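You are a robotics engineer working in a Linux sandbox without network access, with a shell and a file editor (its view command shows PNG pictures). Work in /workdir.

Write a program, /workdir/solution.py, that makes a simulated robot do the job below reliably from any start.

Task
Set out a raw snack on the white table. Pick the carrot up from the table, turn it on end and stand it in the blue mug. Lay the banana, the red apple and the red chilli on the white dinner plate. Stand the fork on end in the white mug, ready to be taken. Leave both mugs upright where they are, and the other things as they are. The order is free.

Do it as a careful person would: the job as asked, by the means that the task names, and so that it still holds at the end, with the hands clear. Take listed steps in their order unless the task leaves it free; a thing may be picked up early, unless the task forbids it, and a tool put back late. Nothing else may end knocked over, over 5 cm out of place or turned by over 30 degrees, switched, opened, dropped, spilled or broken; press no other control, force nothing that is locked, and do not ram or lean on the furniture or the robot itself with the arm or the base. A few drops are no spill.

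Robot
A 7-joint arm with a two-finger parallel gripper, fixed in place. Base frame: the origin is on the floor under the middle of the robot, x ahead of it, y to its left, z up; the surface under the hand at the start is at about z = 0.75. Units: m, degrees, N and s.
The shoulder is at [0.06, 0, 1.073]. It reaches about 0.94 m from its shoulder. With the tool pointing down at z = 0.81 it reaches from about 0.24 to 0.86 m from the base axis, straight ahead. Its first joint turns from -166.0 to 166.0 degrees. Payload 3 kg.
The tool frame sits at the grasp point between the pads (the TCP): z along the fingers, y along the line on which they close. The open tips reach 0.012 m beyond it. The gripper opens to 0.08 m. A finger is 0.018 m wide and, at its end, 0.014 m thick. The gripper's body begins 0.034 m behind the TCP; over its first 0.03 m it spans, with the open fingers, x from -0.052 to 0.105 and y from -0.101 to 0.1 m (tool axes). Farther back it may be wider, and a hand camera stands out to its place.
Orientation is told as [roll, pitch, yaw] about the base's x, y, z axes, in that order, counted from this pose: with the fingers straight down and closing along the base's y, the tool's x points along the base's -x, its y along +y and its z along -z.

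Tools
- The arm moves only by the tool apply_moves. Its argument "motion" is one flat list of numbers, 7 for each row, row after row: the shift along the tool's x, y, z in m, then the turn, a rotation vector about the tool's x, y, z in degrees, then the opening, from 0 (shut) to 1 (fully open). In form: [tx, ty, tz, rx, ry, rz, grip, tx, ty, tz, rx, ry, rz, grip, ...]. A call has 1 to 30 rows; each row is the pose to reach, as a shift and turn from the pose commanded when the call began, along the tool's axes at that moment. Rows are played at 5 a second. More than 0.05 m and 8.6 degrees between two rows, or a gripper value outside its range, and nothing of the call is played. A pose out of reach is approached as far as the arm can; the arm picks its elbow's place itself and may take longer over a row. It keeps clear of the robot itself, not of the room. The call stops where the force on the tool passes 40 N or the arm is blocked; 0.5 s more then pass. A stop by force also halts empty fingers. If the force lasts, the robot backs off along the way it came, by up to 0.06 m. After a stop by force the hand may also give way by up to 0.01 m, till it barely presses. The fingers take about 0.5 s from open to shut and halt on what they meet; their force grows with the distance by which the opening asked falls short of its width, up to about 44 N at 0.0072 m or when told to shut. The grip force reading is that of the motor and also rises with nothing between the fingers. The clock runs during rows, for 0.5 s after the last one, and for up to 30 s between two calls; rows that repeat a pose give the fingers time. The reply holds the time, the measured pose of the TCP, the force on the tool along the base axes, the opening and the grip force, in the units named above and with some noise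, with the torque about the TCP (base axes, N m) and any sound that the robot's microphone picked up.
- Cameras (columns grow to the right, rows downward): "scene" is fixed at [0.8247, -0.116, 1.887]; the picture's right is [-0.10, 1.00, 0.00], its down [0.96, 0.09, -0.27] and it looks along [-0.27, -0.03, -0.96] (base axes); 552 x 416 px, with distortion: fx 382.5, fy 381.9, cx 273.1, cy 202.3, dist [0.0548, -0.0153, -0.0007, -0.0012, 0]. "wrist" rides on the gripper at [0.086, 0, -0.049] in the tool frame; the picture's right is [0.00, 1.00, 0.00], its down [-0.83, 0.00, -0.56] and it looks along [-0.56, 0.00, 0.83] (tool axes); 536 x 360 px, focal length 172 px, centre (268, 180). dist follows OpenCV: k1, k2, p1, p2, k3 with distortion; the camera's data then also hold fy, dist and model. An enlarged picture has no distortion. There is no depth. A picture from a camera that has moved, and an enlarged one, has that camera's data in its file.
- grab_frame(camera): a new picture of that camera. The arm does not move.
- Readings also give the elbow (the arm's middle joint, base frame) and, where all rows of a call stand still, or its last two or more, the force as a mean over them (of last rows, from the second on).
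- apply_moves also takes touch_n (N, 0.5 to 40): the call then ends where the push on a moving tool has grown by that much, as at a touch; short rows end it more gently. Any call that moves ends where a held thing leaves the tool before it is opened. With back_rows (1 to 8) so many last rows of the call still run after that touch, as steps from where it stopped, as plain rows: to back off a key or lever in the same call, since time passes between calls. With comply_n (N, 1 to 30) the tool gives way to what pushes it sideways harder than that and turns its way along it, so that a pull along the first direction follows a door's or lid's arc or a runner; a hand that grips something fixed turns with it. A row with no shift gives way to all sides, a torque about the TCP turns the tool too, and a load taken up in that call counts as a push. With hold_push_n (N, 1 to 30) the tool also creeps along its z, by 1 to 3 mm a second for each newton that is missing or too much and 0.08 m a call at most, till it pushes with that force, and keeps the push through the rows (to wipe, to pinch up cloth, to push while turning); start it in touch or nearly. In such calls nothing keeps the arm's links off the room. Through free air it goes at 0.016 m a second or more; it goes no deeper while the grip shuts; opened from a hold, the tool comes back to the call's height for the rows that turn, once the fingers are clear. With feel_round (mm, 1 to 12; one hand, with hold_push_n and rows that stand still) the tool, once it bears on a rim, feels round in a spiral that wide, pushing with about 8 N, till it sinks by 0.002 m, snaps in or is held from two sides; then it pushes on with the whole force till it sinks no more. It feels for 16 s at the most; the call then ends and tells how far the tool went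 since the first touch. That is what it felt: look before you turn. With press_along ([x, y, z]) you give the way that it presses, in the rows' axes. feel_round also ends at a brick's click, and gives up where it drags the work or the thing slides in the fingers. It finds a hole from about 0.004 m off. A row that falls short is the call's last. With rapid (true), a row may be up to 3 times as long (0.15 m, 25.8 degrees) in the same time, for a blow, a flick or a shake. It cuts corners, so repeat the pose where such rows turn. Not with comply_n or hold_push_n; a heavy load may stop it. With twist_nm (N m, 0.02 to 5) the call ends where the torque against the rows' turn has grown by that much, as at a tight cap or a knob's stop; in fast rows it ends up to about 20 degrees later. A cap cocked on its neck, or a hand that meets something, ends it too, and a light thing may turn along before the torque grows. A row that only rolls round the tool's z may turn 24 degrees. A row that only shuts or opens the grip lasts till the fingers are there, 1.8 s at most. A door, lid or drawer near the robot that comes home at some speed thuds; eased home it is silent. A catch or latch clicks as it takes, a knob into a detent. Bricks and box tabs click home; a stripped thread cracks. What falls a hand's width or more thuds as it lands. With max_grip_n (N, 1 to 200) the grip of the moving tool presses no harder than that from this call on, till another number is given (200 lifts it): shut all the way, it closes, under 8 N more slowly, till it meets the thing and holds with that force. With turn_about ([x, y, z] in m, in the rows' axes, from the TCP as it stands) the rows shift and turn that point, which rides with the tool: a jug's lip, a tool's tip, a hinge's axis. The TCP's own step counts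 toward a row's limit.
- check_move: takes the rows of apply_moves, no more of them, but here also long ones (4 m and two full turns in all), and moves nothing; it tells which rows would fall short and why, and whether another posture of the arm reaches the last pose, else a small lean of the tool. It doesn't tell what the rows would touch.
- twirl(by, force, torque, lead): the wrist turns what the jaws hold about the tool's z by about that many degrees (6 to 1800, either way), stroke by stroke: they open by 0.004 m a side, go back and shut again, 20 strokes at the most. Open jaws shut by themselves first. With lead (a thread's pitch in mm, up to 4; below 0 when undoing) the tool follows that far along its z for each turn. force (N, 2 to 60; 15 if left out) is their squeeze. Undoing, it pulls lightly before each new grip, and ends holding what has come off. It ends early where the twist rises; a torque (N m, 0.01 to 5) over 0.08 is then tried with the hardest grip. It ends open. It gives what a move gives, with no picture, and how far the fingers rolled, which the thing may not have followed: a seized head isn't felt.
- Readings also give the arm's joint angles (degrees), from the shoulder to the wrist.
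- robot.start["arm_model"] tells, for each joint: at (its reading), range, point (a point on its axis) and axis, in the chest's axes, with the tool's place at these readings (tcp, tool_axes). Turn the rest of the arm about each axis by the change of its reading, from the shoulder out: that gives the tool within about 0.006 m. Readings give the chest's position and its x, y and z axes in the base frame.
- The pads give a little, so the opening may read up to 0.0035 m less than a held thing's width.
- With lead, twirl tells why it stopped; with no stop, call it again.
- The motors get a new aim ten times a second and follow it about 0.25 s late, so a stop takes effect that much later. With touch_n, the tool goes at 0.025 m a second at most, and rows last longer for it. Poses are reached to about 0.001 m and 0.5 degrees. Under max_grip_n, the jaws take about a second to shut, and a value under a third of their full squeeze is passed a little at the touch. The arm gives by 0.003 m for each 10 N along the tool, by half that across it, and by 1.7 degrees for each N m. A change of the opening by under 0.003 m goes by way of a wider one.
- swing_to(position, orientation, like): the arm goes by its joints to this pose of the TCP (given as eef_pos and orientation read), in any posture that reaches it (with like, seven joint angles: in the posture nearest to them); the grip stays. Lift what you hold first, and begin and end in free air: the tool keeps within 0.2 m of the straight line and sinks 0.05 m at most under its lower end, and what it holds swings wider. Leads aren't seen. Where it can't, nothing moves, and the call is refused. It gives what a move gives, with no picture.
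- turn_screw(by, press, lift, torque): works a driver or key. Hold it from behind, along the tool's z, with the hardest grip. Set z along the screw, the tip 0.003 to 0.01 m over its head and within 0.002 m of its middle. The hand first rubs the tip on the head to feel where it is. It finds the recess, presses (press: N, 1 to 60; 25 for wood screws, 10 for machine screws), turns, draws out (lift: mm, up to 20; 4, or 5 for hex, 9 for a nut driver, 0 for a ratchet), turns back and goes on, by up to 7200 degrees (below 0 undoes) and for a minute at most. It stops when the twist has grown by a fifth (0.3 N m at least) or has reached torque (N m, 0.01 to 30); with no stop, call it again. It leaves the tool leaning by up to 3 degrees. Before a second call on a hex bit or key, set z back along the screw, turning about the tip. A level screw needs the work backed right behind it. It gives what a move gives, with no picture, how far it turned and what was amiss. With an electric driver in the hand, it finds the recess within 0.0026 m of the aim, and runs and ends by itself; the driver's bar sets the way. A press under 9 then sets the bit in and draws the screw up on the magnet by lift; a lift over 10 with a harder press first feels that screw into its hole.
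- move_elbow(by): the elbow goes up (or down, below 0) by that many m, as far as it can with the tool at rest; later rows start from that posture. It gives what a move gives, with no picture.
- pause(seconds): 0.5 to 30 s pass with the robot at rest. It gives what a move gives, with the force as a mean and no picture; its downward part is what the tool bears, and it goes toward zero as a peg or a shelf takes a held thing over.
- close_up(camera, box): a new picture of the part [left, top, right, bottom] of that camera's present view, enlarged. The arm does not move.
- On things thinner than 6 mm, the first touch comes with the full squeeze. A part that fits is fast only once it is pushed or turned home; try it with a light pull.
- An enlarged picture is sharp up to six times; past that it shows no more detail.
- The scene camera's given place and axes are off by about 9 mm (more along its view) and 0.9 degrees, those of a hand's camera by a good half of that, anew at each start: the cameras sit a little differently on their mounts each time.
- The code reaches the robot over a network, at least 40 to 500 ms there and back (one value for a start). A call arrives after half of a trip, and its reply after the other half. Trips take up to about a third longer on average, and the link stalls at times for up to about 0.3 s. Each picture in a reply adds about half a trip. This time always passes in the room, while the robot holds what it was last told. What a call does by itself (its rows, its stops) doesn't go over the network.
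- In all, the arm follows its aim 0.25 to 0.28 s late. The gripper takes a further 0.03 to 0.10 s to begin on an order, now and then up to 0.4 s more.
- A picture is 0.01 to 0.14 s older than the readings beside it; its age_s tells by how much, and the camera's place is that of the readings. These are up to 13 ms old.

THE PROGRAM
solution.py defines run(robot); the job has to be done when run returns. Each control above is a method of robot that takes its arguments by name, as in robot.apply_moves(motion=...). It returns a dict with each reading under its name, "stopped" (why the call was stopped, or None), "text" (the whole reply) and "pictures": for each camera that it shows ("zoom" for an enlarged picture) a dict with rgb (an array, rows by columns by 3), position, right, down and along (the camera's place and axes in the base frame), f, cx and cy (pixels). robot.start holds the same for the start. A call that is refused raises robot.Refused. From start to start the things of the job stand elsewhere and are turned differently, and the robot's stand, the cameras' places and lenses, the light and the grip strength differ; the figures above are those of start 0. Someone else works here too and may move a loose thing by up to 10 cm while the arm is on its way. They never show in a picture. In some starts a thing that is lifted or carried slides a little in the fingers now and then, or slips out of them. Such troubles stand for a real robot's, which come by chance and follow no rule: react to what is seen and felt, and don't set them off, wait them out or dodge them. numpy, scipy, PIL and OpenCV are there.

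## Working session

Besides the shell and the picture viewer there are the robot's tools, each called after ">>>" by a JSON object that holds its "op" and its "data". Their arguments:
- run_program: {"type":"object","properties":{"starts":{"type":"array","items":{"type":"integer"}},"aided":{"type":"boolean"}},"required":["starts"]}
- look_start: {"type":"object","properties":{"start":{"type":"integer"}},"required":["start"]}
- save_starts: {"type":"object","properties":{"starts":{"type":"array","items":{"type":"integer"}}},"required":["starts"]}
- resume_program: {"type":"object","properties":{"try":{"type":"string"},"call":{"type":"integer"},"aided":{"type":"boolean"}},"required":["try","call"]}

Start 0 reads:
time: 0.0
eef_pos: [0.318, -0.3664, 1.0808]
orientation: [0.0, 0.0, 0.0]
force: [-0.1, 0.4, -0.1]
ft_torque: [-0.03, -0.01, 0.03]
grip_width: 0.0798
grasp_force: 0.2
joint angles: [2.8, -29.5, -52.0, 135.0, -25.0, 66.4, -34.7]
elbow: [-0.048, -0.0679, 1.3721]
chest position: [0.0, -0.0, 1.0728]
chest axes: [[1.0, 0.0, 0.0], [0.0, 1.0, 0.0], [0.0, 0.0, 1.0]]
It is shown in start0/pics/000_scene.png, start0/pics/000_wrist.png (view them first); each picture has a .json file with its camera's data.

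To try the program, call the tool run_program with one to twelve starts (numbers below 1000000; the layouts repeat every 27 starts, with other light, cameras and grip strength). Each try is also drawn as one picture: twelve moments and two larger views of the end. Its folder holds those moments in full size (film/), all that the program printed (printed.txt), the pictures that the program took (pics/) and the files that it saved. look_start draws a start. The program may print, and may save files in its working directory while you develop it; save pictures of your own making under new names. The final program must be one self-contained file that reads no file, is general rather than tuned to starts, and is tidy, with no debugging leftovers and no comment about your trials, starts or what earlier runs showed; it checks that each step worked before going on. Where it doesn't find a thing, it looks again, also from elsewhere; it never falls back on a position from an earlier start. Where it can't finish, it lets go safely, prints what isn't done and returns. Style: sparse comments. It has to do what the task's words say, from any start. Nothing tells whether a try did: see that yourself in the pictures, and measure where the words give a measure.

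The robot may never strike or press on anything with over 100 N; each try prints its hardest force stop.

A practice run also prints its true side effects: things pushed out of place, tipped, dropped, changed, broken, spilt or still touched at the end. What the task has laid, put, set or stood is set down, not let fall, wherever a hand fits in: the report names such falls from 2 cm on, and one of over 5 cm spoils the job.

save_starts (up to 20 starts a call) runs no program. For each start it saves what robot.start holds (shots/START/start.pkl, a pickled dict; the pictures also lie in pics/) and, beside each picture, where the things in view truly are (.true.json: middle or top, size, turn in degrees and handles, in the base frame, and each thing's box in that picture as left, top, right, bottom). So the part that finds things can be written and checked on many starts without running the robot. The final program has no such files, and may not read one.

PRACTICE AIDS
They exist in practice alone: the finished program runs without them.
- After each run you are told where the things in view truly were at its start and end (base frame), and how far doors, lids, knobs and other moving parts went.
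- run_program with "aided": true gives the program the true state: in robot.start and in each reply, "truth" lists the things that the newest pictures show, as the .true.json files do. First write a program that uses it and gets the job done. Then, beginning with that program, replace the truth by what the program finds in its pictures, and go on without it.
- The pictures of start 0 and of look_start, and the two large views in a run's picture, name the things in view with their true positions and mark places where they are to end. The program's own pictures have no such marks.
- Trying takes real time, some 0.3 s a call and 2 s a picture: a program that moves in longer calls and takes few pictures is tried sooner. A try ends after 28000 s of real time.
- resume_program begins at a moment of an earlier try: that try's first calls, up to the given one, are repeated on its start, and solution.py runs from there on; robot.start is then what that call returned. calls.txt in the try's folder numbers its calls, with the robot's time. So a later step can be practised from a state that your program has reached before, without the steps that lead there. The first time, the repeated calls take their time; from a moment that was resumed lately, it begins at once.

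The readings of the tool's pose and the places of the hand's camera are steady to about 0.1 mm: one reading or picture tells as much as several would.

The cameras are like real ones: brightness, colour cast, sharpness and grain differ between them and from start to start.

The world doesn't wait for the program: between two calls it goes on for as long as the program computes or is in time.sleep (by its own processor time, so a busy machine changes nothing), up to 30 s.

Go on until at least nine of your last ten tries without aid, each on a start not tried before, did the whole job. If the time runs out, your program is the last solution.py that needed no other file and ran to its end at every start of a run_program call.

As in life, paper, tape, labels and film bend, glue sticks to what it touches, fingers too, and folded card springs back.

```bash
cd /workdir; ls -laR . | head -50; cat start0/pics/*.json; nproc; free -g; python3 -c "import cv2, scipy, numpy; print(cv2.__version__, scipy.__version__, numpy.__version__)"; pip list 2>/dev/null
```

```text
.:
total 16
drwxr-xr-x  4 agent agent 4096 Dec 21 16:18 .
drwxr-xr-x 22 root  root  4096 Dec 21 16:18 ..
drwxr-xr-x  2 agent agent 4096 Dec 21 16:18 pics
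drwxr-xr-x  3 agent agent 4096 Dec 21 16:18 start0

./pics:
total 8
drwxr-xr-x 2 agent agent 4096 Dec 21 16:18 .
drwxr-xr-x 4 agent agent 4096 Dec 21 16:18 ..

./start0:
total 12
drwxr-xr-x 3 agent agent 4096 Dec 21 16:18 .
drwxr-xr-x 4 agent agent 4096 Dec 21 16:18 ..
drwxr-xr-x 2 agent agent 4096 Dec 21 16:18 pics

./start0/pics:
total 540
drwxr-xr-x 2 agent agent   4096 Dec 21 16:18 .
drwxr-xr-x 3 agent agent   4096 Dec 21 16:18 ..
-rw-r--r-- 1 agent agent    277 Jan  1  1970 000_scene.json
-rw-r--r-- 1 agent agent 287670 Jan  1  1970 000_scene.png
-rw-r--r-- 1 agent agent    194 Jan  1  1970 000_wrist.json
-rw-r--r-- 1 agent agent 242314 Jan  1  1970 000_wrist.png
{"position": [0.8247, -0.116, 1.887], "right": [-0.0972, 0.9953, 0.0], "down": [0.9576, 0.0935, -0.2724], "along": [-0.2712, -0.0265, -0.9622], "f": 382.5, "cx": 273.1, "cy": 202.3, "fy": 381.9, "dist": [0.0548, -0.0153, -0.0007, -0.0012, 0], "model": "radial", "age_s": 0.133}{"position": [0.2324, -0.367, 1.1291], "right": [0.0003, 1.0, -0.001], "down": [0.8275, 0.0002, 0.5616], "along": [0.5616, -0.001, -0.8275], "f": 171.5, "cx": 268.0, "cy": 180.0, "age_s": 0.128}2
               total        used        free      shared  buff/cache   available
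Mem:               3           0           3           0           0           3
Swap:              0           0           0
4.12.0 1.16.1 2.3.5
```

View /workdir/start0/pics/000_scene.png

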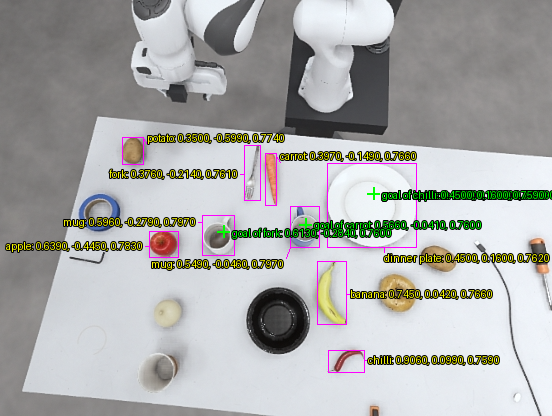

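View /workdir/start0/pics/000_wrist.png

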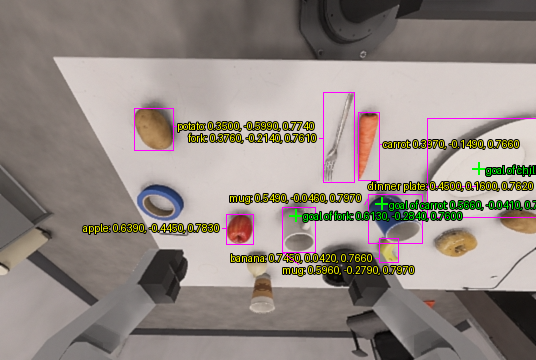

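>>> {"op": "save_starts", "data": {"starts": [0,1,2,3,4,5,6,7,8,9,10,11,12,13,14,15,16,17,18,19]}}

```text
shots/0: start.pkl, pics/000_scene.true.json, pics/000_wrist.true.json
shots/1: start.pkl, pics/000_scene.true.json, pics/000_wrist.true.json
shots/2: start.pkl, pics/000_scene.true.json, pics/000_wrist.true.json
shots/3: start.pkl, pics/000_scene.true.json, pics/000_wrist.true.json
shots/4: start.pkl, pics/000_scene.true.json, pics/000_wrist.true.json
shots/5: start.pkl, pics/000_scene.true.json, pics/000_wrist.true.json
shots/6: start.pkl, pics/000_scene.true.json, pics/000_wrist.true.json
shots/7: start.pkl, pics/000_scene.true.json, pics/000_wrist.true.json
shots/8: start.pkl, pics/000_scene.true.json, pics/000_wrist.true.json
shots/9: start.pkl, pics/000_scene.true.json, pics/000_wrist.true.json
shots/10: start.pkl, pics/000_scene.true.json, pics/000_wrist.true.json
shots/11: start.pkl, pics/000_scene.true.json, pics/000_wrist.true.json
shots/12: start.pkl, pics/000_scene.true.json, pics/000_wrist.true.json
shots/13: start.pkl, pics/000_scene.true.json, pics/000_wrist.true.json
shots/14: start.pkl, pics/000_scene.true.json, pics/000_wrist.true.json
shots/15: start.pkl, pics/000_scene.true.json, pics/000_wrist.true.json
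shots/16: start.pkl, pics/000_scene.true.json, pics/000_wrist.true.json
shots/17: start.pkl, pics/000_scene.true.json, pics/000_wrist.true.json
shots/18: start.pkl, pics/000_scene.true.json, pics/000_wrist.true.json
shots/19: start.pkl, pics/000_scene.true.json, pics/000_wrist.true.json
```

>>> {"op": "save_starts", "data": {"starts": [20,21,22,23,24,25,26,27,28,29,30,31,32,33,34,35,36,37,38,39]}}

```text
shots/20: start.pkl, pics/000_scene.true.json, pics/000_wrist.true.json
shots/21: start.pkl, pics/000_scene.true.json, pics/000_wrist.true.json
shots/22: start.pkl, pics/000_scene.true.json, pics/000_wrist.true.json
shots/23: start.pkl, pics/000_scene.true.json, pics/000_wrist.true.json
shots/24: start.pkl, pics/000_scene.true.json, pics/000_wrist.true.json
shots/25: start.pkl, pics/000_scene.true.json, pics/000_wrist.true.json
shots/26: start.pkl, pics/000_scene.true.json, pics/000_wrist.true.json
shots/27: start.pkl, pics/000_scene.true.json, pics/000_wrist.true.json
shots/28: start.pkl, pics/000_scene.true.json, pics/000_wrist.true.json
shots/29: start.pkl, pics/000_scene.true.json, pics/000_wrist.true.json
shots/30: start.pkl, pics/000_scene.true.json, pics/000_wrist.true.json
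shots/31: start.pkl, pics/000_scene.true.json, pics/000_wrist.true.json
shots/32: start.pkl, pics/000_scene.true.json, pics/000_wrist.true.json
shots/33: start.pkl, pics/000_scene.true.json, pics/000_wrist.true.json
shots/34: start.pkl, pics/000_scene.true.json, pics/000_wrist.true.json
shots/35: start.pkl, pics/000_scene.true.json, pics/000_wrist.true.json
shots/36: start.pkl, pics/000_scene.true.json, pics/000_wrist.true.json
shots/37: start.pkl, pics/000_scene.true.json, pics/000_wrist.true.json
shots/38: start.pkl, pics/000_scene.true.json, pics/000_wrist.true.json
shots/39: start.pkl, pics/000_scene.true.json, pics/000_wrist.true.json
```

```bash
cd /workdir; ls -R shots/0; python3 -c "
import pickle,json
s=pickle.load(open('shots/0/start.pkl','rb'))
for k,v in s.items():
    if k=='pictures':
        for c,p in v.items(): print(c,{a:(b.shape if a=='rgb' else b) for a,b in p.items()})
    else: print(k,repr(v))
"; cat shots/0/pics/000_scene.true.json; echo; cat shots/0/pics/000_wrist.true.json
```

```text
shots/0:
pics
start.pkl

shots/0/pics:
000_scene.json
000_scene.png
000_scene.true.json
000_wrist.json
000_wrist.png
000_wrist.true.json
stopped None
text 'time: 0.0\neef_pos: [0.318, -0.3664, 1.0808]\norientation: [0.0, 0.0, 0.0]\nforce: [-0.1, 0.4, -0.1]\nft_torque: [-0.03, -0.01, 0.03]\ngrip_width: 0.0798\ngrasp_force: 0.2\njoint angles: [2.8, -29.5, -52.0, 135.0, -25.0, 66.4, -34.7]\nelbow: [-0.048, -0.0679, 1.3721]\nchest position: [0.0, -0.0, 1.0728]\nchest axes: [[1.0, 0.0, 0.0], [0.0, 1.0, 0.0], [0.0, 0.0, 1.0]]'
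time 0.0
eef_pos [0.318, -0.3664, 1.0808]
orientation [0.0, 0.0, 0.0]
force [-0.1, 0.4, -0.1]
ft_torque [-0.03, -0.01, 0.03]
grip_width 0.0798
grasp_force 0.2
joint angles [2.8, -29.5, -52.0, 135.0, -25.0, 66.4, -34.7]
elbow [-0.048, -0.0679, 1.3721]
chest position [0.0, -0.0, 1.0728]
chest axes [[1.0, 0.0, 0.0], [0.0, 1.0, 0.0], [0.0, 0.0, 1.0]]
scene {'position': array([ 0.8247, -0.116 ,  1.887 ]), 'right': array([-0.0972,  0.9953,  0.    ]), 'down': array([ 0.9576,  0.0935, -0.2724]), 'along': array([-0.2712, -0.0265, -0.9622]), 'f': 382.5, 'cx': 273.1, 'cy': 202.3, 'fy': 381.9, 'dist': array([ 0.0548, -0.0153, -0.0007, -0.0012,  0.    ]), 'model': 'radial', 'age_s': 0.133, 'rgb': (416, 552, 3)}
wrist {'position': array([ 0.2324, -0.367 ,  1.1291]), 'right': array([ 3.e-04,  1.e+00, -1.e-03]), 'down': array([8.275e-01, 2.000e-04, 5.616e-01]), 'along': array([ 0.5616, -0.001 , -0.8275]), 'f': 171.5, 'cx': 268.0, 'cy': 180.0, 'age_s': 0.128, 'rgb': (360, 536, 3)}
arm_model {'at': [2.76, -29.52, -51.98, 134.97, -25.05, 66.41, -34.71], 'range': [[-164.0, 164.0], [-99.0, 99.0], [-164.0, 164.0], [6.0, 174.0], [-164.0, 164.0], [-33.0, 179.0], [-209.0, 119.0]], 'point': [[0.06, 0.0, 0.0], [0.06, 0.0, 0.0], [-0.0955, -0.0075, 0.275], [-0.0483, -0.0703, 0.3], [0.2458, -0.3164, 0.2148], [0.2458, -0.3164, 0.2148], [0.3181, -0.3665, 0.1078]], 'axis': [[0.0, 0.0, 1.0], [-0.0481, 0.9988, 0.0], [-0.4922, -0.0237, 0.8701], [0.6551, 0.6482, 0.3882], [0.7534, -0.5217, -0.4002], [0.5694, 0.8221, 0.0002], [0.0001, 0.0003, -1.0]], 'slides': [False, False, False, False, False, False, False], 'tcp': [0.3181, -0.3664, 0.0078], 'tool_axes': [[-1.0, 0.0, -0.0001], [0.0, 1.0, 0.0003], [0.0001, 0.0003, -1.0]]}
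{"time_s": 0.0, "things": [{"name": "carrot", "centre": [0.397, -0.149, 0.766], "size": [0.167, 0.033, 0.032], "yaw": -167.0, "tilt": 0, "foot_top_z": [0.75, 0.782], "box": [265, 153, 276, 205]}, {"name": "mug", "centre": [0.549, -0.046, 0.797], "size": [0.116, 0.078, 0.095], "yaw": -164.0, "tilt": 0, "foot_top_z": [0.75, 0.845], "handles": [[0.497, -0.061, 0.805]], "box": [290, 206, 319, 247]}, {"name": "banana", "centre": [0.745, 0.042, 0.766], "corners": [[0.806, 0.098, 0.768], [0.646, 0.052, 0.766], [0.687, 0.022, 0.764], [0.807, 0.06, 0.763]], "top_z": 0.785, "box": [317, 261, 346, 324]}, {"name": "dinner plate", "centre": [0.45, 0.16, 0.762], "size": [0.27, 0.266, 0.025], "yaw": 0.0, "tilt": 0, "foot_top_z": [0.75, 0.775], "box": [327, 163, 416, 247]}, {"name": "apple", "centre": [0.639, -0.445, 0.783], "size": [0.075, 0.075, 0.065], "yaw": 43.0, "tilt": 0, "foot_top_z": [0.75, 0.815], "box": [149, 231, 178, 257]}, {"name": "chilli", "centre": [0.906, 0.099, 0.759], "size": [0.11, 0.037, 0.018], "yaw": -60.0, "tilt": 1, "foot_top_z": [0.749, 0.769], "box": [328, 350, 364, 372]}, {"name": "fork", "centre": [0.376, -0.214, 0.761], "size": [0.195, 0.025, 0.022], "yaw": -4.0, "tilt": 0, "foot_top_z": [0.75, 0.772], "handles": [[0.349, -0.212, 0.757]], "box": [244, 145, 260, 200]}, {"name": "mug", "centre": [0.596, -0.279, 0.797], "size": [0.116, 0.078, 0.095], "yaw": 163.0, "tilt": 0, "foot_top_z": [0.75, 0.845], "handles": [[0.545, -0.263, 0.805]], "box": [202, 215, 234, 255]}, {"name": "potato", "centre": [0.35, -0.599, 0.774], "size": [0.085, 0.061, 0.048], "yaw": 0.0, "tilt": 0, "foot_top_z": [0.75, 0.798], "box": [122, 137, 143, 164]}]}
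{"time_s": 0.0, "things": [{"name": "carrot", "centre": [0.397, -0.149, 0.766], "size": [0.167, 0.033, 0.032], "yaw": -167.0, "tilt": 0, "foot_top_z": [0.75, 0.782], "box": [358, 112, 379, 180]}, {"name": "mug", "centre": [0.549, -0.046, 0.797], "size": [0.116, 0.078, 0.095], "yaw": -164.0, "tilt": 0, "foot_top_z": [0.75, 0.845], "handles": [[0.497, -0.061, 0.805]], "box": [368, 194, 422, 243]}, {"name": "banana", "centre": [0.745, 0.042, 0.766], "corners": [[0.806, 0.098, 0.768], [0.646, 0.052, 0.766], [0.687, 0.022, 0.764], [0.807, 0.06, 0.763]], "top_z": 0.785, "box": [379, 238, 398, 262]}, {"name": "dinner plate", "centre": [0.45, 0.16, 0.762], "size": [0.27, 0.266, 0.025], "yaw": 0.0, "tilt": 0, "foot_top_z": [0.75, 0.775], "box": [427, 118, 536, 217]}, {"name": "apple", "centre": [0.639, -0.445, 0.783], "size": [0.075, 0.075, 0.065], "yaw": 43.0, "tilt": 0, "foot_top_z": [0.75, 0.815], "box": [226, 214, 253, 244]}, {"name": "chilli", "centre": [0.906, 0.099, 0.759], "size": [0.11, 0.037, 0.018], "yaw": -60.0, "tilt": 1, "foot_top_z": [0.749, 0.769]}, {"name": "fork", "centre": [0.376, -0.214, 0.761], "size": [0.195, 0.025, 0.022], "yaw": -4.0, "tilt": 0, "foot_top_z": [0.75, 0.772], "handles": [[0.349, -0.212, 0.757]], "box": [323, 92, 354, 182]}, {"name": "mug", "centre": [0.596, -0.279, 0.797], "size": [0.116, 0.078, 0.095], "yaw": 163.0, "tilt": 0, "foot_top_z": [0.75, 0.845], "handles": [[0.545, -0.263, 0.805]], "box": [282, 207, 315, 252]}, {"name": "potato", "centre": [0.35, -0.599, 0.774], "size": [0.085, 0.061, 0.048], "yaw": 0.0, "tilt": 0, "foot_top_z": [0.75, 0.798], "box": [134, 108, 173, 150]}]}
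```

```bash
cd /workdir; mkdir -p dev view; cat > dev/montage.py <<'E'
import pickle,sys,numpy as np,cv2
def mont(ims,cols):
    h=max(i.shape[0] for i in ims);w=max(i.shape[1] for i in ims)
    rows=(len(ims)+cols-1)//cols
    M=np.zeros((rows*h,cols*w,3),np.uint8)
    for k,i in enumerate(ims):
        r,c=divmod(k,cols);M[r*h:r*h+i.shape[0],c*w:c*w+i.shape[1]]=i
    return M
if __name__=='__main__':
    cam=sys.argv[1];out=sys.argv[2];ims=[]
    for n in sys.argv[3:]:
        s=pickle.load(open(f'shots/{n}/start.pkl','rb'))
        i=np.ascontiguousarray(s['pictures'][cam]['rgb'][:,:,::-1]);cv2.putText(i,n,(5,20),0,.7,(0,0,255),2);ims.append(i)
    cv2.imwrite(out,mont(ims,3))
E
python3 dev/montage.py scene view/a.png 0 1 2 3 4 5 6 7 8; python3 dev/montage.py scene view/b.png 9 10 11 12 13 14 15 16 17; python3 dev/montage.py scene view/c.png 18 19 20 21 22 23 24 25 26
```

```text
(no output)
```

View /workdir/view/a.png

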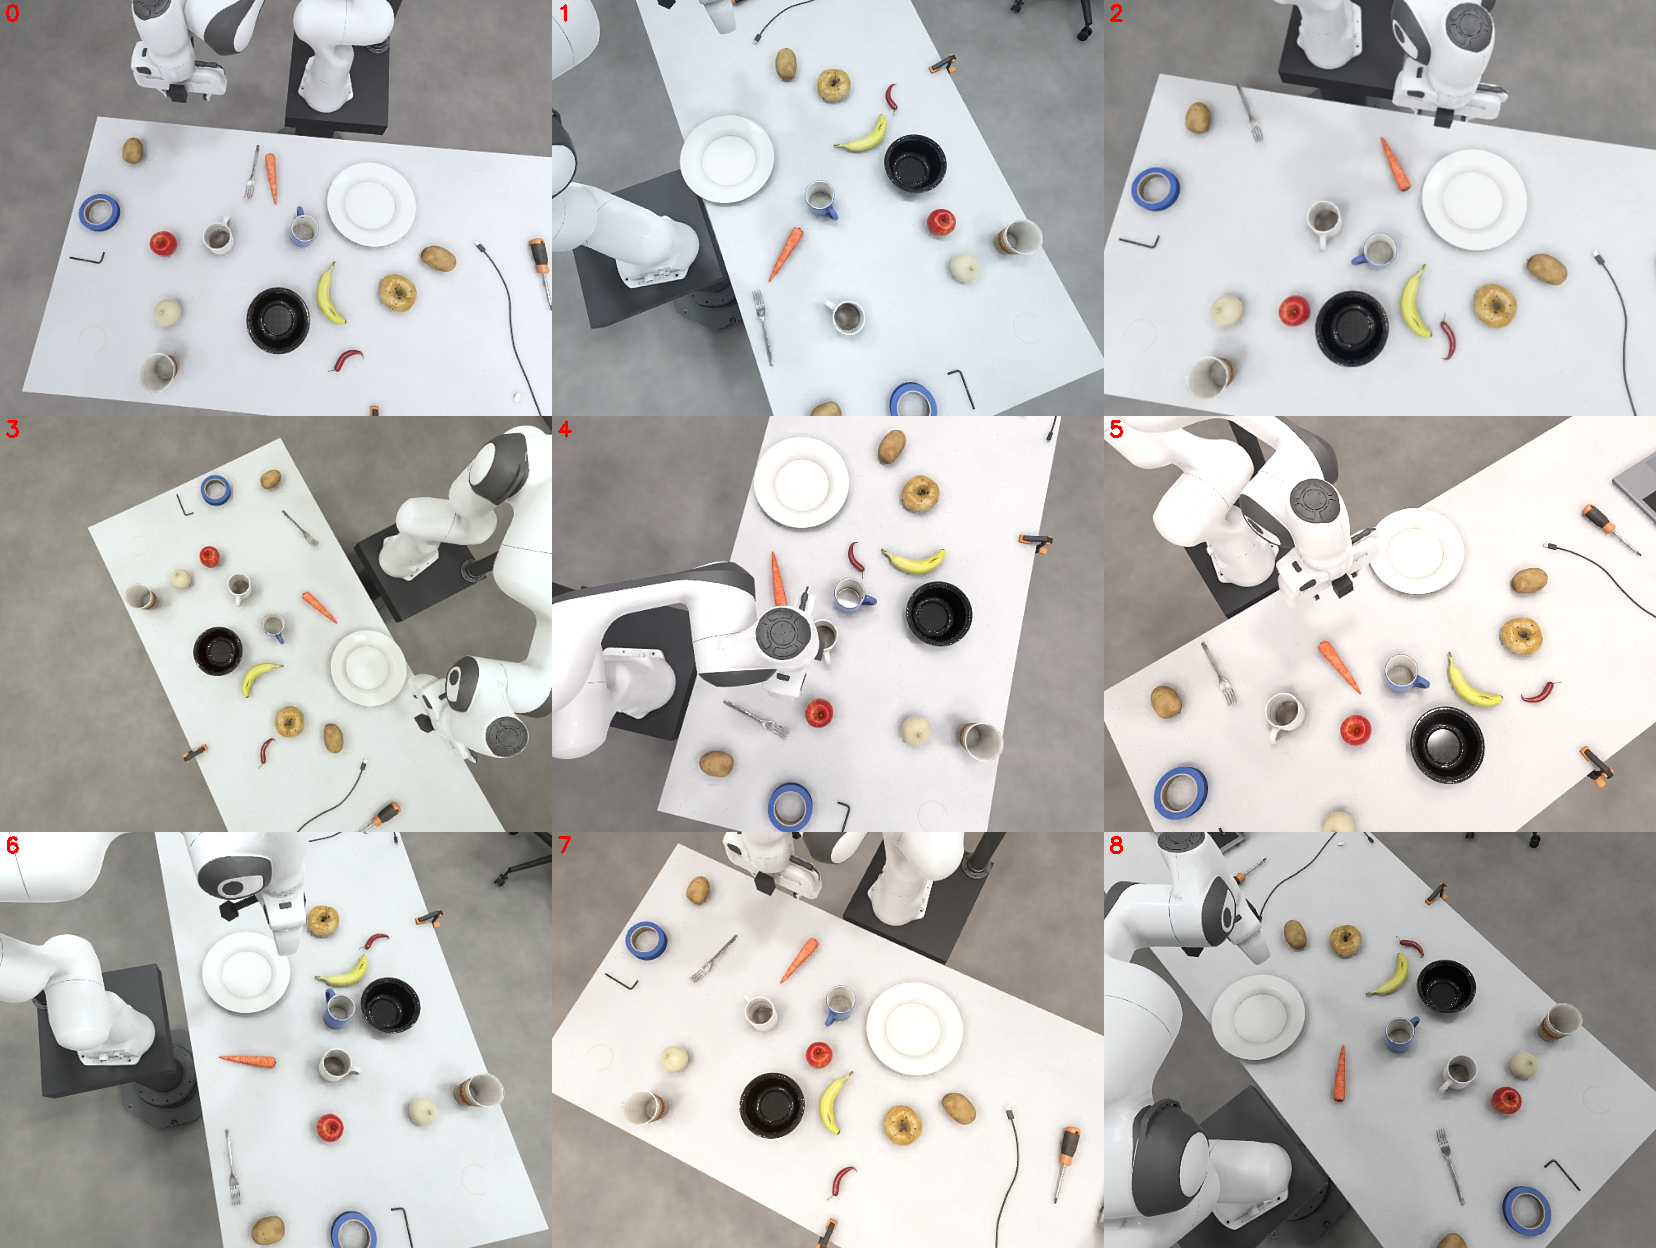

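View /workdir/view/b.png

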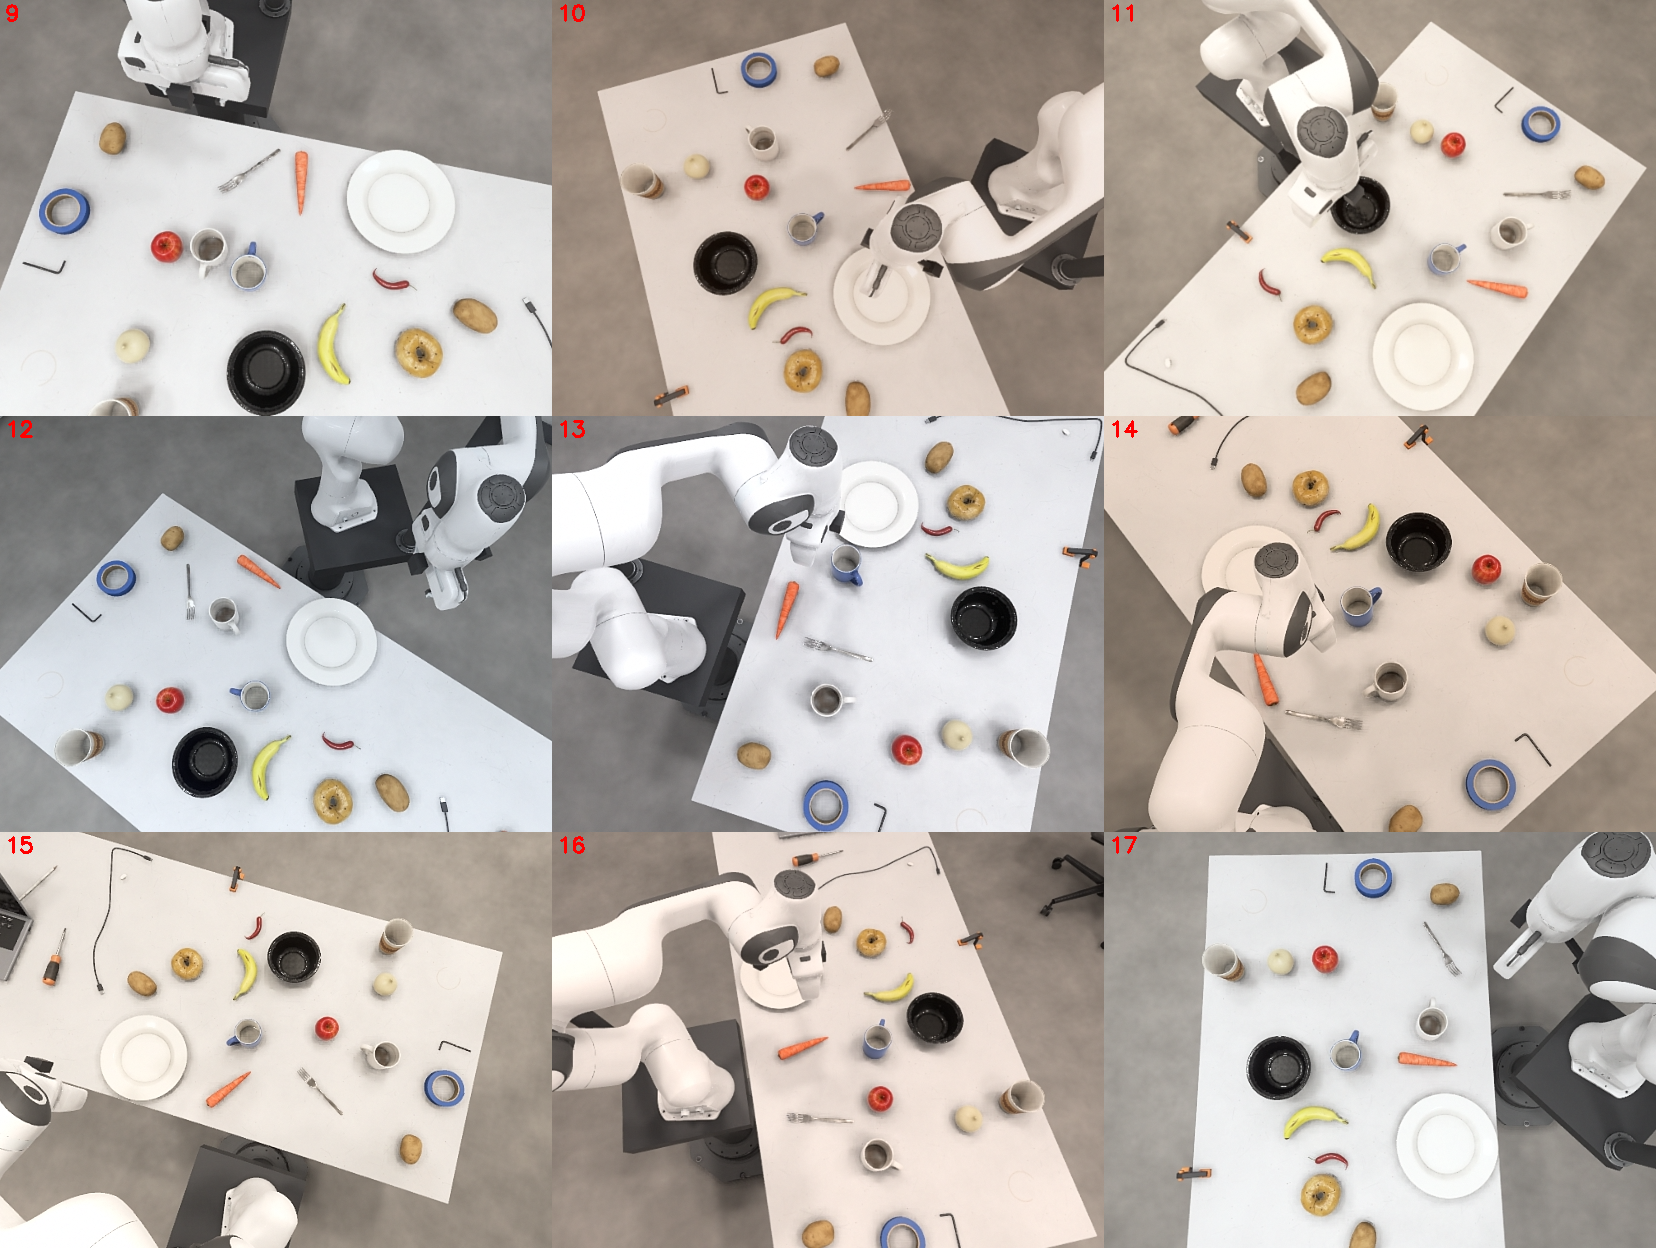

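View /workdir/view/c.png

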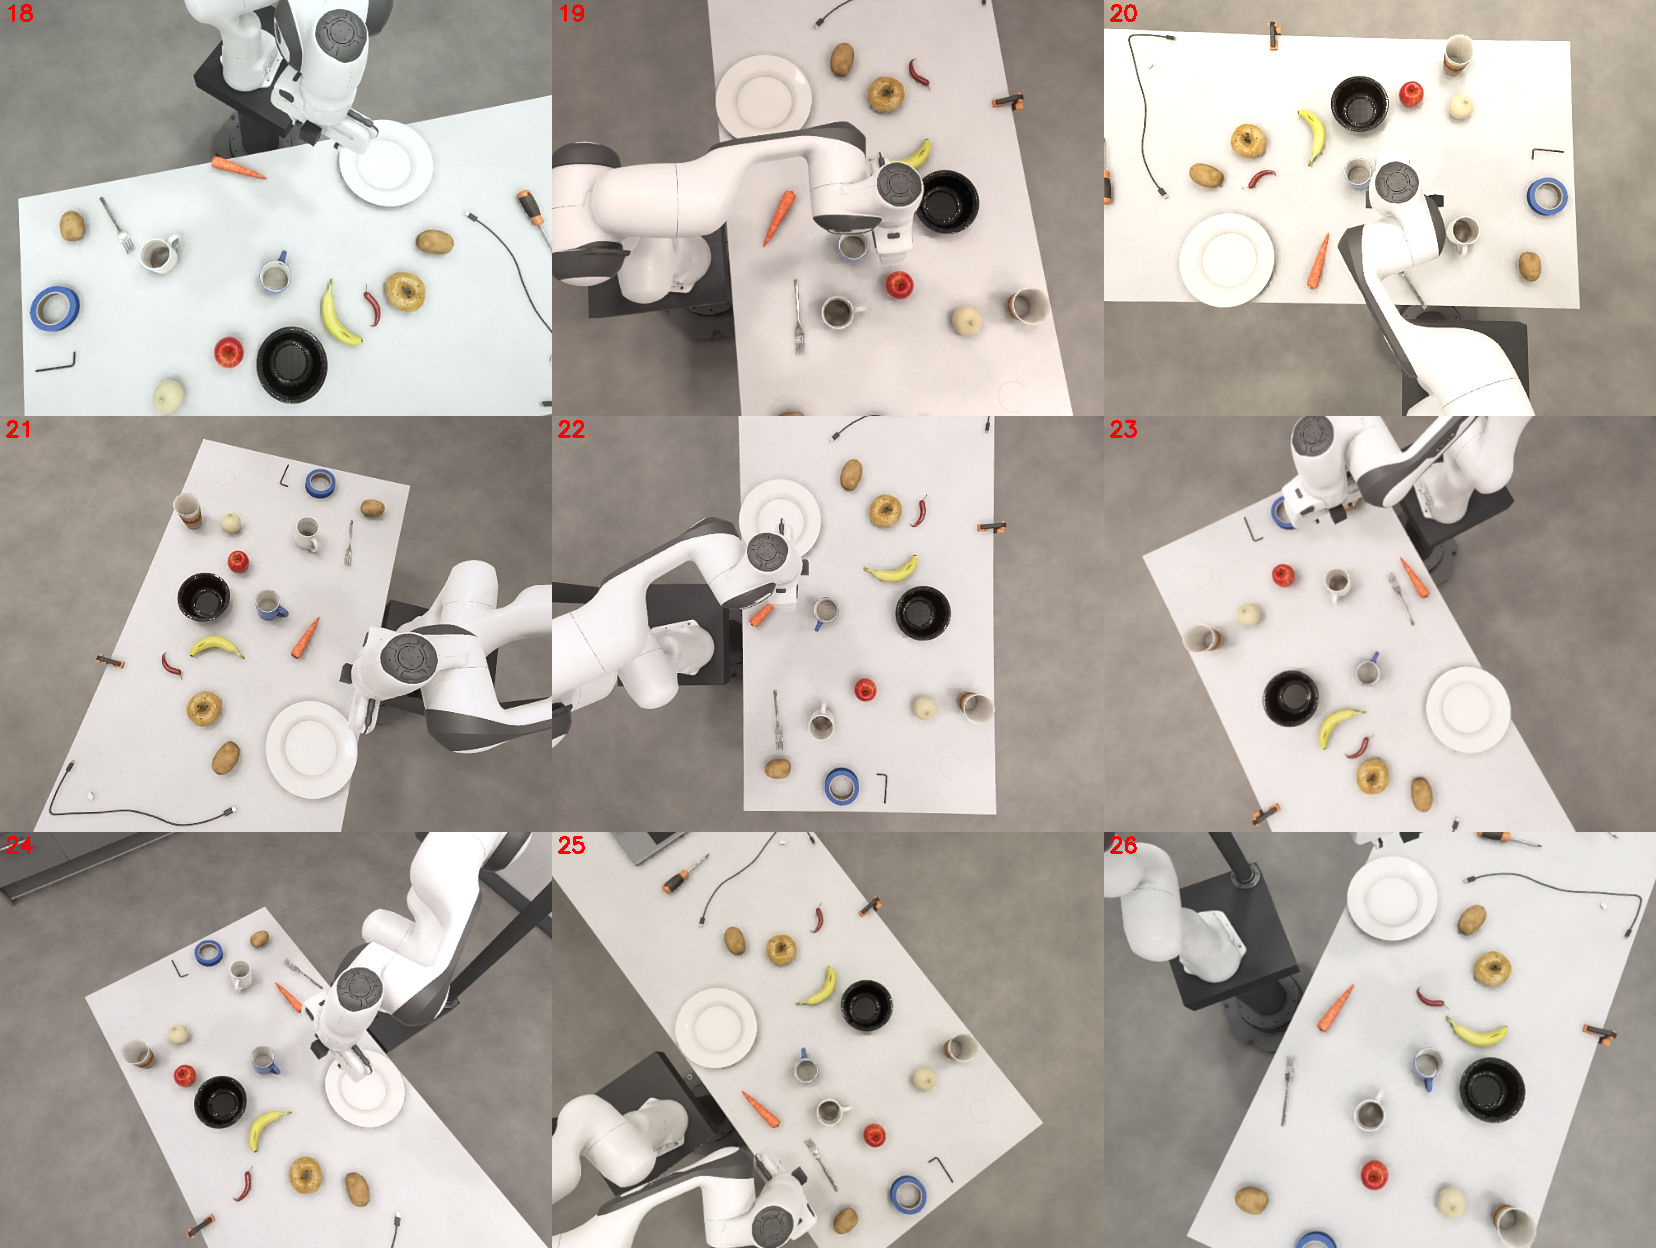

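```bash
cd /workdir; python3 -c "
import pickle,json,numpy as np
for n in range(30):
    s=pickle.load(open(f'shots/{n}/start.pkl','rb'))
    T=json.load(open(f'shots/{n}/pics/000_scene.true.json'))['things']
    print(n,'eef',s['eef_pos'],s['orientation'],'ch',s['chest position'][2],s['arm_model']['point'][0],'cam',s['pictures']['scene']['position'],s['pictures']['scene']['f'],s['pictures']['wrist']['f'])
    print('    ',' '.join(f\"{t['name'][:4]}({t['centre'][0]:.2f},{t['centre'][1]:.2f},{t.get('yaw',0):.0f})\" for t in T), T[0]['foot_top_z'] if 'foot_top_z' in T[0] else '')
"
```

```text
0 eef [0.318, -0.3664, 1.0808] [0.0, 0.0, 0.0] ch 1.0728 [0.06, 0.0, 0.0] cam [ 0.8247 -0.116   1.887 ] 382.5 171.5
     carr(0.40,-0.15,-167) mug(0.55,-0.05,-164) bana(0.74,0.04,0) dinn(0.45,0.16,0) appl(0.64,-0.45,43) chil(0.91,0.10,-60) fork(0.38,-0.21,-4) mug(0.60,-0.28,163) pota(0.35,-0.60,0) [0.75, 0.782]
1 eef [0.4168, 0.3666, 1.1093] [0.0, 0.0, 0.0] ch 1.0729 [0.06, 0.0, 0.0] cam [ 0.4044 -0.3071  1.8638] 394.5 171.5
     carr(0.34,-0.14,39) mug(0.49,-0.05,-74) bana(0.69,0.09,0) dinn(0.29,0.18,7) appl(0.77,-0.22,107) chil(0.81,0.18,-113) fork(0.23,-0.30,83) mug(0.43,-0.34,124) pota(0.55,0.41,70) wide(0.50,0.54,-140) rais(0.66,0.29,0) [0.75, 0.782]
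2 eef [0.3648, 0.3241, 1.064] [0.0, 0.0, 0.0] ch 1.073 [0.06, 0.0, 0.0] cam [0.7786 0.2655 1.9152] 450.7 171.5
     carr(0.38,0.24,33) mug(0.64,0.23,-58) bana(0.74,0.34,0) dinn(0.45,0.46,0) appl(0.80,0.06,91) chil(0.80,0.44,-169) fork(0.30,-0.18,33) mug(0.59,0.10,8) [0.75, 0.782]
3 eef [0.3691, 0.4208, 1.0758] [0.0, 0.0, 0.0] ch 1.0731 [0.06, 0.0, 0.0] cam [0.6635 0.125  1.9624] 318.3 171.5
     carr(0.42,0.04,-68) mug(0.60,0.03,89) bana(0.74,0.14,0) dinn(0.37,0.30,-165) appl(0.70,-0.33,-46) chil(0.83,0.40,34) fork(0.34,-0.28,105) mug(0.66,-0.15,59) pota(0.60,0.46,70) wide(0.55,0.59,-140) [0.75, 0.782]
4 eef [0.4527, 0.1714, 1.0573] [0.0, 0.0, 0.0] ch 1.0728 [0.06, 0.0, 0.0] cam [0.5125 0.1319 1.8716] 403.2 171.5
     carr(0.32,0.36,-65) mug(0.55,0.35,0) bana(0.69,0.49,0) dinn(0.33,0.65,4) appl(0.53,0.04,-3) chil(0.53,0.46,-64) fork(0.36,-0.02,-14) mug(0.49,0.21,-63) onio(0.78,0.05,10) [0.75, 0.782]
5 eef [0.3866, 0.1156, 1.0668] [0.0, 0.0, 0.0] ch 1.0731 [0.06, 0.0, 0.0] cam [ 0.742  -0.0243  1.8818] 439.6 171.5
     carr(0.47,0.05,-175) mug(0.59,0.17,33) bana(0.69,0.29,0) dinn(0.30,0.41,15) appl(0.62,0.00,22) chil(0.80,0.44,78) fork(0.30,-0.21,-2) mug(0.51,-0.13,-53) [0.75, 0.782]
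6 eef [0.5016, 0.0366, 1.1474] [0.0, 0.0, 0.0] ch 1.073 [0.06, 0.0, 0.0] cam [ 0.3835 -0.3991  1.8716] 378.6 171.5
     carr(0.38,-0.15,-18) mug(0.67,-0.06,102) bana(0.74,0.04,0) dinn(0.43,0.12,-77) appl(0.57,-0.39,5) chil(0.85,0.14,-165) fork(0.29,-0.43,-92) mug(0.63,-0.24,-28) [0.75, 0.782]
7 eef [0.3344, -0.2136, 1.0974] [0.0, 0.0, 0.0] ch 1.0731 [0.06, 0.0, 0.0] cam [0.7418 0.1044 1.9092] 416.2 171.5
     carr(0.37,-0.18,169) mug(0.46,-0.01,-5) bana(0.69,0.09,0) dinn(0.40,0.21,0) appl(0.59,0.01,-118) chil(0.87,0.20,-16) fork(0.46,-0.41,-13) mug(0.56,-0.20,-110) [0.75, 0.782]
8 eef [0.3746, 0.359, 1.1033] [0.0, 0.0, 0.0] ch 1.073 [0.06, 0.0, 0.0] cam [ 0.2804 -0.2091  1.8606] 399.4 171.5
     carr(0.38,0.07,-132) mug(0.58,0.04,1) bana(0.69,0.19,0) dinn(0.30,0.36,-158) appl(0.67,-0.29,38) chil(0.81,0.25,99) fork(0.44,-0.31,65) mug(0.60,-0.15,-177) pota(0.55,0.51,70) rais(0.66,0.39,0) [0.75, 0.782]
9 eef [0.3615, 0.1314, 1.1312] [0.0, 0.0, 0.0] ch 1.0729 [0.06, 0.0, 0.0] cam [0.709  0.3389 1.822 ] 432.1 171.5
     carr(0.36,0.35,-169) mug(0.60,0.27,-176) bana(0.74,0.49,0) dinn(0.36,0.60,88) appl(0.60,0.07,-69) chil(0.56,0.62,79) fork(0.35,0.21,-40) mug(0.60,0.17,0) [0.75, 0.782]
10 eef [0.3671, 0.4146, 1.0629] [0.0, 0.0, 0.0] ch 1.073 [0.06, 0.0, 0.0] cam [0.4563 0.5547 1.8626] 384.4 171.5
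     carr(0.42,0.18,-152) mug(0.56,0.40,-115) bana(0.57,0.63,0) dinn(0.29,0.47,-46) appl(0.75,0.35,-39) chil(0.47,0.68,38) fork(0.53,0.03,-111) mug(0.81,0.22,-18) rais(0.40,0.74,0) [0.75, 0.782]
11 eef [0.4961, -0.1714, 1.1565] [0.1, 0.0, 0.0] ch 1.073 [0.06, 0.0, 0.0] cam [ 0.6939 -0.3043  1.94  ] 411.5 171.5
     carr(0.92,-0.04,28) mug(0.77,-0.06,72) bana(0.56,-0.24,0) dinn(0.87,-0.31,86) appl(0.57,0.22,79) chil(0.43,-0.44,-13) fork(0.86,0.26,39) mug(0.86,0.11,57) take(0.48,-0.11,-180) [0.75, 0.782]
12 eef [-0.0096, 0.4044, 1.0814] [0.0, 0.0, 0.0] ch 1.0729 [0.06, 0.0, 0.0] cam [0.377  0.6599 1.8403] 362.6 171.5
     carr(0.34,0.20,-46) mug(0.43,0.58,-24) bana(0.43,0.77,0) dinn(0.17,0.46,-145) appl(0.66,0.55,118) chil(0.20,0.75,152) fork(0.57,0.22,87) mug(0.46,0.35,115) [0.75, 0.782]
13 eef [0.3667, 0.3177, 1.0579] [0.0, 0.0, 0.0] ch 1.073 [0.06, 0.0, 0.0] cam [ 0.4929 -0.0276  1.8705] 406.2 171.5
     carr(0.31,0.19,90) mug(0.44,0.34,-39) bana(0.74,0.44,0) dinn(0.45,0.56,0) appl(0.71,-0.07,132) chil(0.66,0.54,5) fork(0.48,0.12,-178) mug(0.50,-0.01,18) [0.75, 0.782]
14 eef [0.3859, 0.294, 1.0559] [0.0, 0.0, 0.0] ch 1.073 [0.06, 0.0, 0.0] cam [ 0.2843 -0.0909  2.1398] 562.4 171.5
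     carr(0.25,0.34,-106) mug(0.55,0.32,-2) bana(0.69,0.49,0) dinn(0.39,0.58,0) appl(0.86,0.20,39) chil(0.62,0.59,-180) fork(0.30,0.16,-49) mug(0.46,0.12,168) [0.75, 0.782]
15 eef [0.2664, 0.4923, 1.1466] [0.0, 0.0, 0.0] ch 1.0728 [0.06, 0.0, 0.0] cam [0.3815 0.0358 1.9068] 361.7 171.5
     carr(0.36,0.18,146) mug(0.53,0.18,133) bana(0.74,0.24,0) dinn(0.38,0.47,85) appl(0.63,-0.06,87) chil(0.91,0.26,-17) fork(0.43,-0.10,61) mug(0.60,-0.23,82) [0.75, 0.782]
16 eef [0.3891, 0.1312, 1.1069] [0.0, 0.0, 0.0] ch 1.0731 [0.06, 0.0, 0.0] cam [ 0.3429 -0.3475  1.9096] 392.3 171.5
     carr(0.36,0.07,-168) mug(0.59,0.04,60) bana(0.69,0.19,0) dinn(0.34,0.34,86) appl(0.55,-0.14,2) chil(0.80,0.42,90) fork(0.36,-0.16,165) mug(0.51,-0.31,-39) [0.75, 0.782]
17 eef [0.3924, 0.1195, 1.1527] [0.0, 0.0, 0.0] ch 1.0731 [0.06, 0.0, 0.0] cam [0.3929 0.514  1.8689] 396.1 171.5
     carr(0.37,0.36,38) mug(0.54,0.49,-68) bana(0.50,0.70,0) dinn(0.18,0.49,40) appl(0.78,0.35,-7) chil(0.38,0.74,33) fork(0.57,0.09,164) mug(0.44,0.27,-50) [0.75, 0.782]
18 eef [0.3158, 0.3756, 1.1539] [0.0, 0.0, 0.0] ch 1.073 [0.06, 0.0, 0.0] cam [0.6767 0.5073 1.8967] 417.2 171.5
     carr(0.35,0.18,-74) mug(0.55,0.43,-167) bana(0.57,0.63,0) dinn(0.10,0.52,-59) appl(0.78,0.44,-142) chil(0.48,0.69,-139) fork(0.68,-0.02,67) mug(0.67,0.16,172) [0.75, 0.782]
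19 eef [0.5546, -0.0191, 1.1472] [0.0, 0.0, 0.0] ch 1.0728 [0.06, 0.0, 0.0] cam [ 0.4183 -0.2016  2.2477] 552.8 171.5
     carr(0.32,0.07,57) mug(0.52,-0.01,77) bana(0.69,0.19,0) dinn(0.32,0.41,-80) appl(0.62,-0.14,-62) chil(0.76,0.44,-71) fork(0.35,-0.19,-92) mug(0.47,-0.19,3) take(0.77,0.06,0) [0.75, 0.782]
20 eef [0.2248, -0.4383, 1.0827] [0.0, 0.0, 0.0] ch 1.073 [0.06, 0.0, 0.0] cam [ 0.2567 -0.3273  1.9838] 414.2 171.5
     carr(0.42,-0.31,76) mug(0.29,-0.55,159) bana(0.44,-0.69,0) dinn(0.68,-0.30,109) appl(0.15,-0.81,-46) chil(0.61,-0.55,29) fork(0.15,-0.25,-55) mug(0.00,-0.38,89) [0.75, 0.782]
21 eef [0.2814, 0.2527, 1.134] [0.0, 0.0, 0.0] ch 1.073 [0.06, 0.0, 0.0] cam [0.4366 0.4023 1.9043] 350.9 171.5
     carr(0.41,0.08,75) mug(0.54,0.03,168) bana(0.69,0.19,0) dinn(0.32,0.41,-106) appl(0.71,-0.11,-150) chil(0.81,0.30,146) fork(0.35,-0.30,97) mug(0.49,-0.25,132) [0.75, 0.782]
22 eef [0.434, 0.2169, 1.0597] [0.0, 0.0, 0.0] ch 1.073 [0.06, 0.0, 0.0] cam [0.5545 0.1063 1.9864] 364.8 171.5
     carr(0.33,0.14,-135) mug(0.51,0.10,-117) bana(0.74,0.24,0) dinn(0.37,0.41,-16) appl(0.64,-0.14,-122) chil(0.83,0.44,66) fork(0.35,-0.24,-85) mug(0.50,-0.23,83) [0.75, 0.782]
23 eef [0.0628, -0.4098, 1.119] [0.0, 0.0, 0.0] ch 1.0731 [0.06, 0.0, 0.0] cam [ 0.4234 -0.4975  1.9255] 351.9 171.5
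     carr(0.24,-0.24,4) mug(0.44,-0.51,127) bana(0.54,-0.69,0) dinn(0.70,-0.29,-95) appl(0.04,-0.62,-139) chil(0.65,-0.65,100) fork(0.29,-0.31,176) mug(0.16,-0.48,-35) pota(-0.10,-0.30,-90) mask(-0.16,-0.51,-90) [0.75, 0.782]
24 eef [0.4786, 0.1752, 1.1651] [0.0, 0.0, 0.0] ch 1.073 [0.06, 0.0, 0.0] cam [0.7227 0.3163 1.8852] 324.4 171.5
     carr(0.35,-0.17,95) mug(0.57,0.03,107) bana(0.69,0.19,0) dinn(0.33,0.27,-83) appl(0.83,-0.09,-47) chil(0.83,0.31,-150) fork(0.24,-0.22,-73) mug(0.47,-0.31,45) [0.75, 0.782]
25 eef [0.3447, -0.3414, 1.0575] [0.0, 0.0, 0.0] ch 1.0731 [0.06, 0.0, 0.0] cam [ 0.583  -0.1722  2.0241] 372.1 171.5
     carr(0.33,-0.15,-78) mug(0.54,-0.13,61) bana(0.74,0.04,0) dinn(0.38,0.15,87) appl(0.59,-0.44,-123) chil(0.88,0.26,38) fork(0.39,-0.42,84) mug(0.53,-0.30,-26) pota(0.35,-0.60,0) [0.75, 0.782]
26 eef [0.1542, 0.5354, 1.1473] [0.0, 0.0, 0.0] ch 1.073 [0.06, 0.0, 0.0] cam [0.647  0.2912 1.8791] 396.9 171.5
     carr(0.33,0.28,-55) mug(0.61,0.45,-20) bana(0.57,0.63,0) dinn(0.09,0.56,-35) appl(0.80,0.21,-59) chil(0.42,0.55,33) fork(0.51,0.07,153) mug(0.65,0.27,131) pota(0.24,0.75,115) [0.75, 0.782]
27 eef [0.3467, -0.3398, 1.0607] [0.0, 0.0, 0.0] ch 1.073 [0.06, 0.0, 0.0] cam [ 0.6464 -0.1906  1.9212] 351.7 171.5
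     carr(0.40,-0.15,-167) mug(0.55,-0.05,-164) bana(0.74,0.04,0) dinn(0.45,0.16,0) appl(0.64,-0.45,43) chil(0.91,0.10,-60) fork(0.38,-0.21,-4) mug(0.60,-0.28,163) pota(0.35,-0.60,0) [0.75, 0.782]
28 eef [0.3917, -0.2457, 1.0848] [0.0, 0.0, 0.0] ch 1.0731 [0.06, 0.0, 0.0] cam [ 0.4782 -0.1936  1.8933] 487.6 171.5
     carr(0.34,-0.14,39) mug(0.49,-0.05,-74) bana(0.69,0.09,0) dinn(0.29,0.18,7) appl(0.77,-0.22,107) chil(0.81,0.18,-113) fork(0.23,-0.30,83) mug(0.43,-0.34,124) pota(0.30,-0.55,0) [0.75, 0.782]
29 eef [0.23, 0.4128, 1.0849] [0.0, 0.0, 0.0] ch 1.073 [0.06, 0.0, 0.0] cam [0.766  0.1252 1.9213] 469.5 171.5
     carr(0.38,0.24,33) mug(0.64,0.23,-58) bana(0.74,0.34,0) dinn(0.45,0.46,0) appl(0.80,0.06,91) chil(0.80,0.44,-169) fork(0.30,-0.18,33) mug(0.59,0.10,8) [0.75, 0.782]
```

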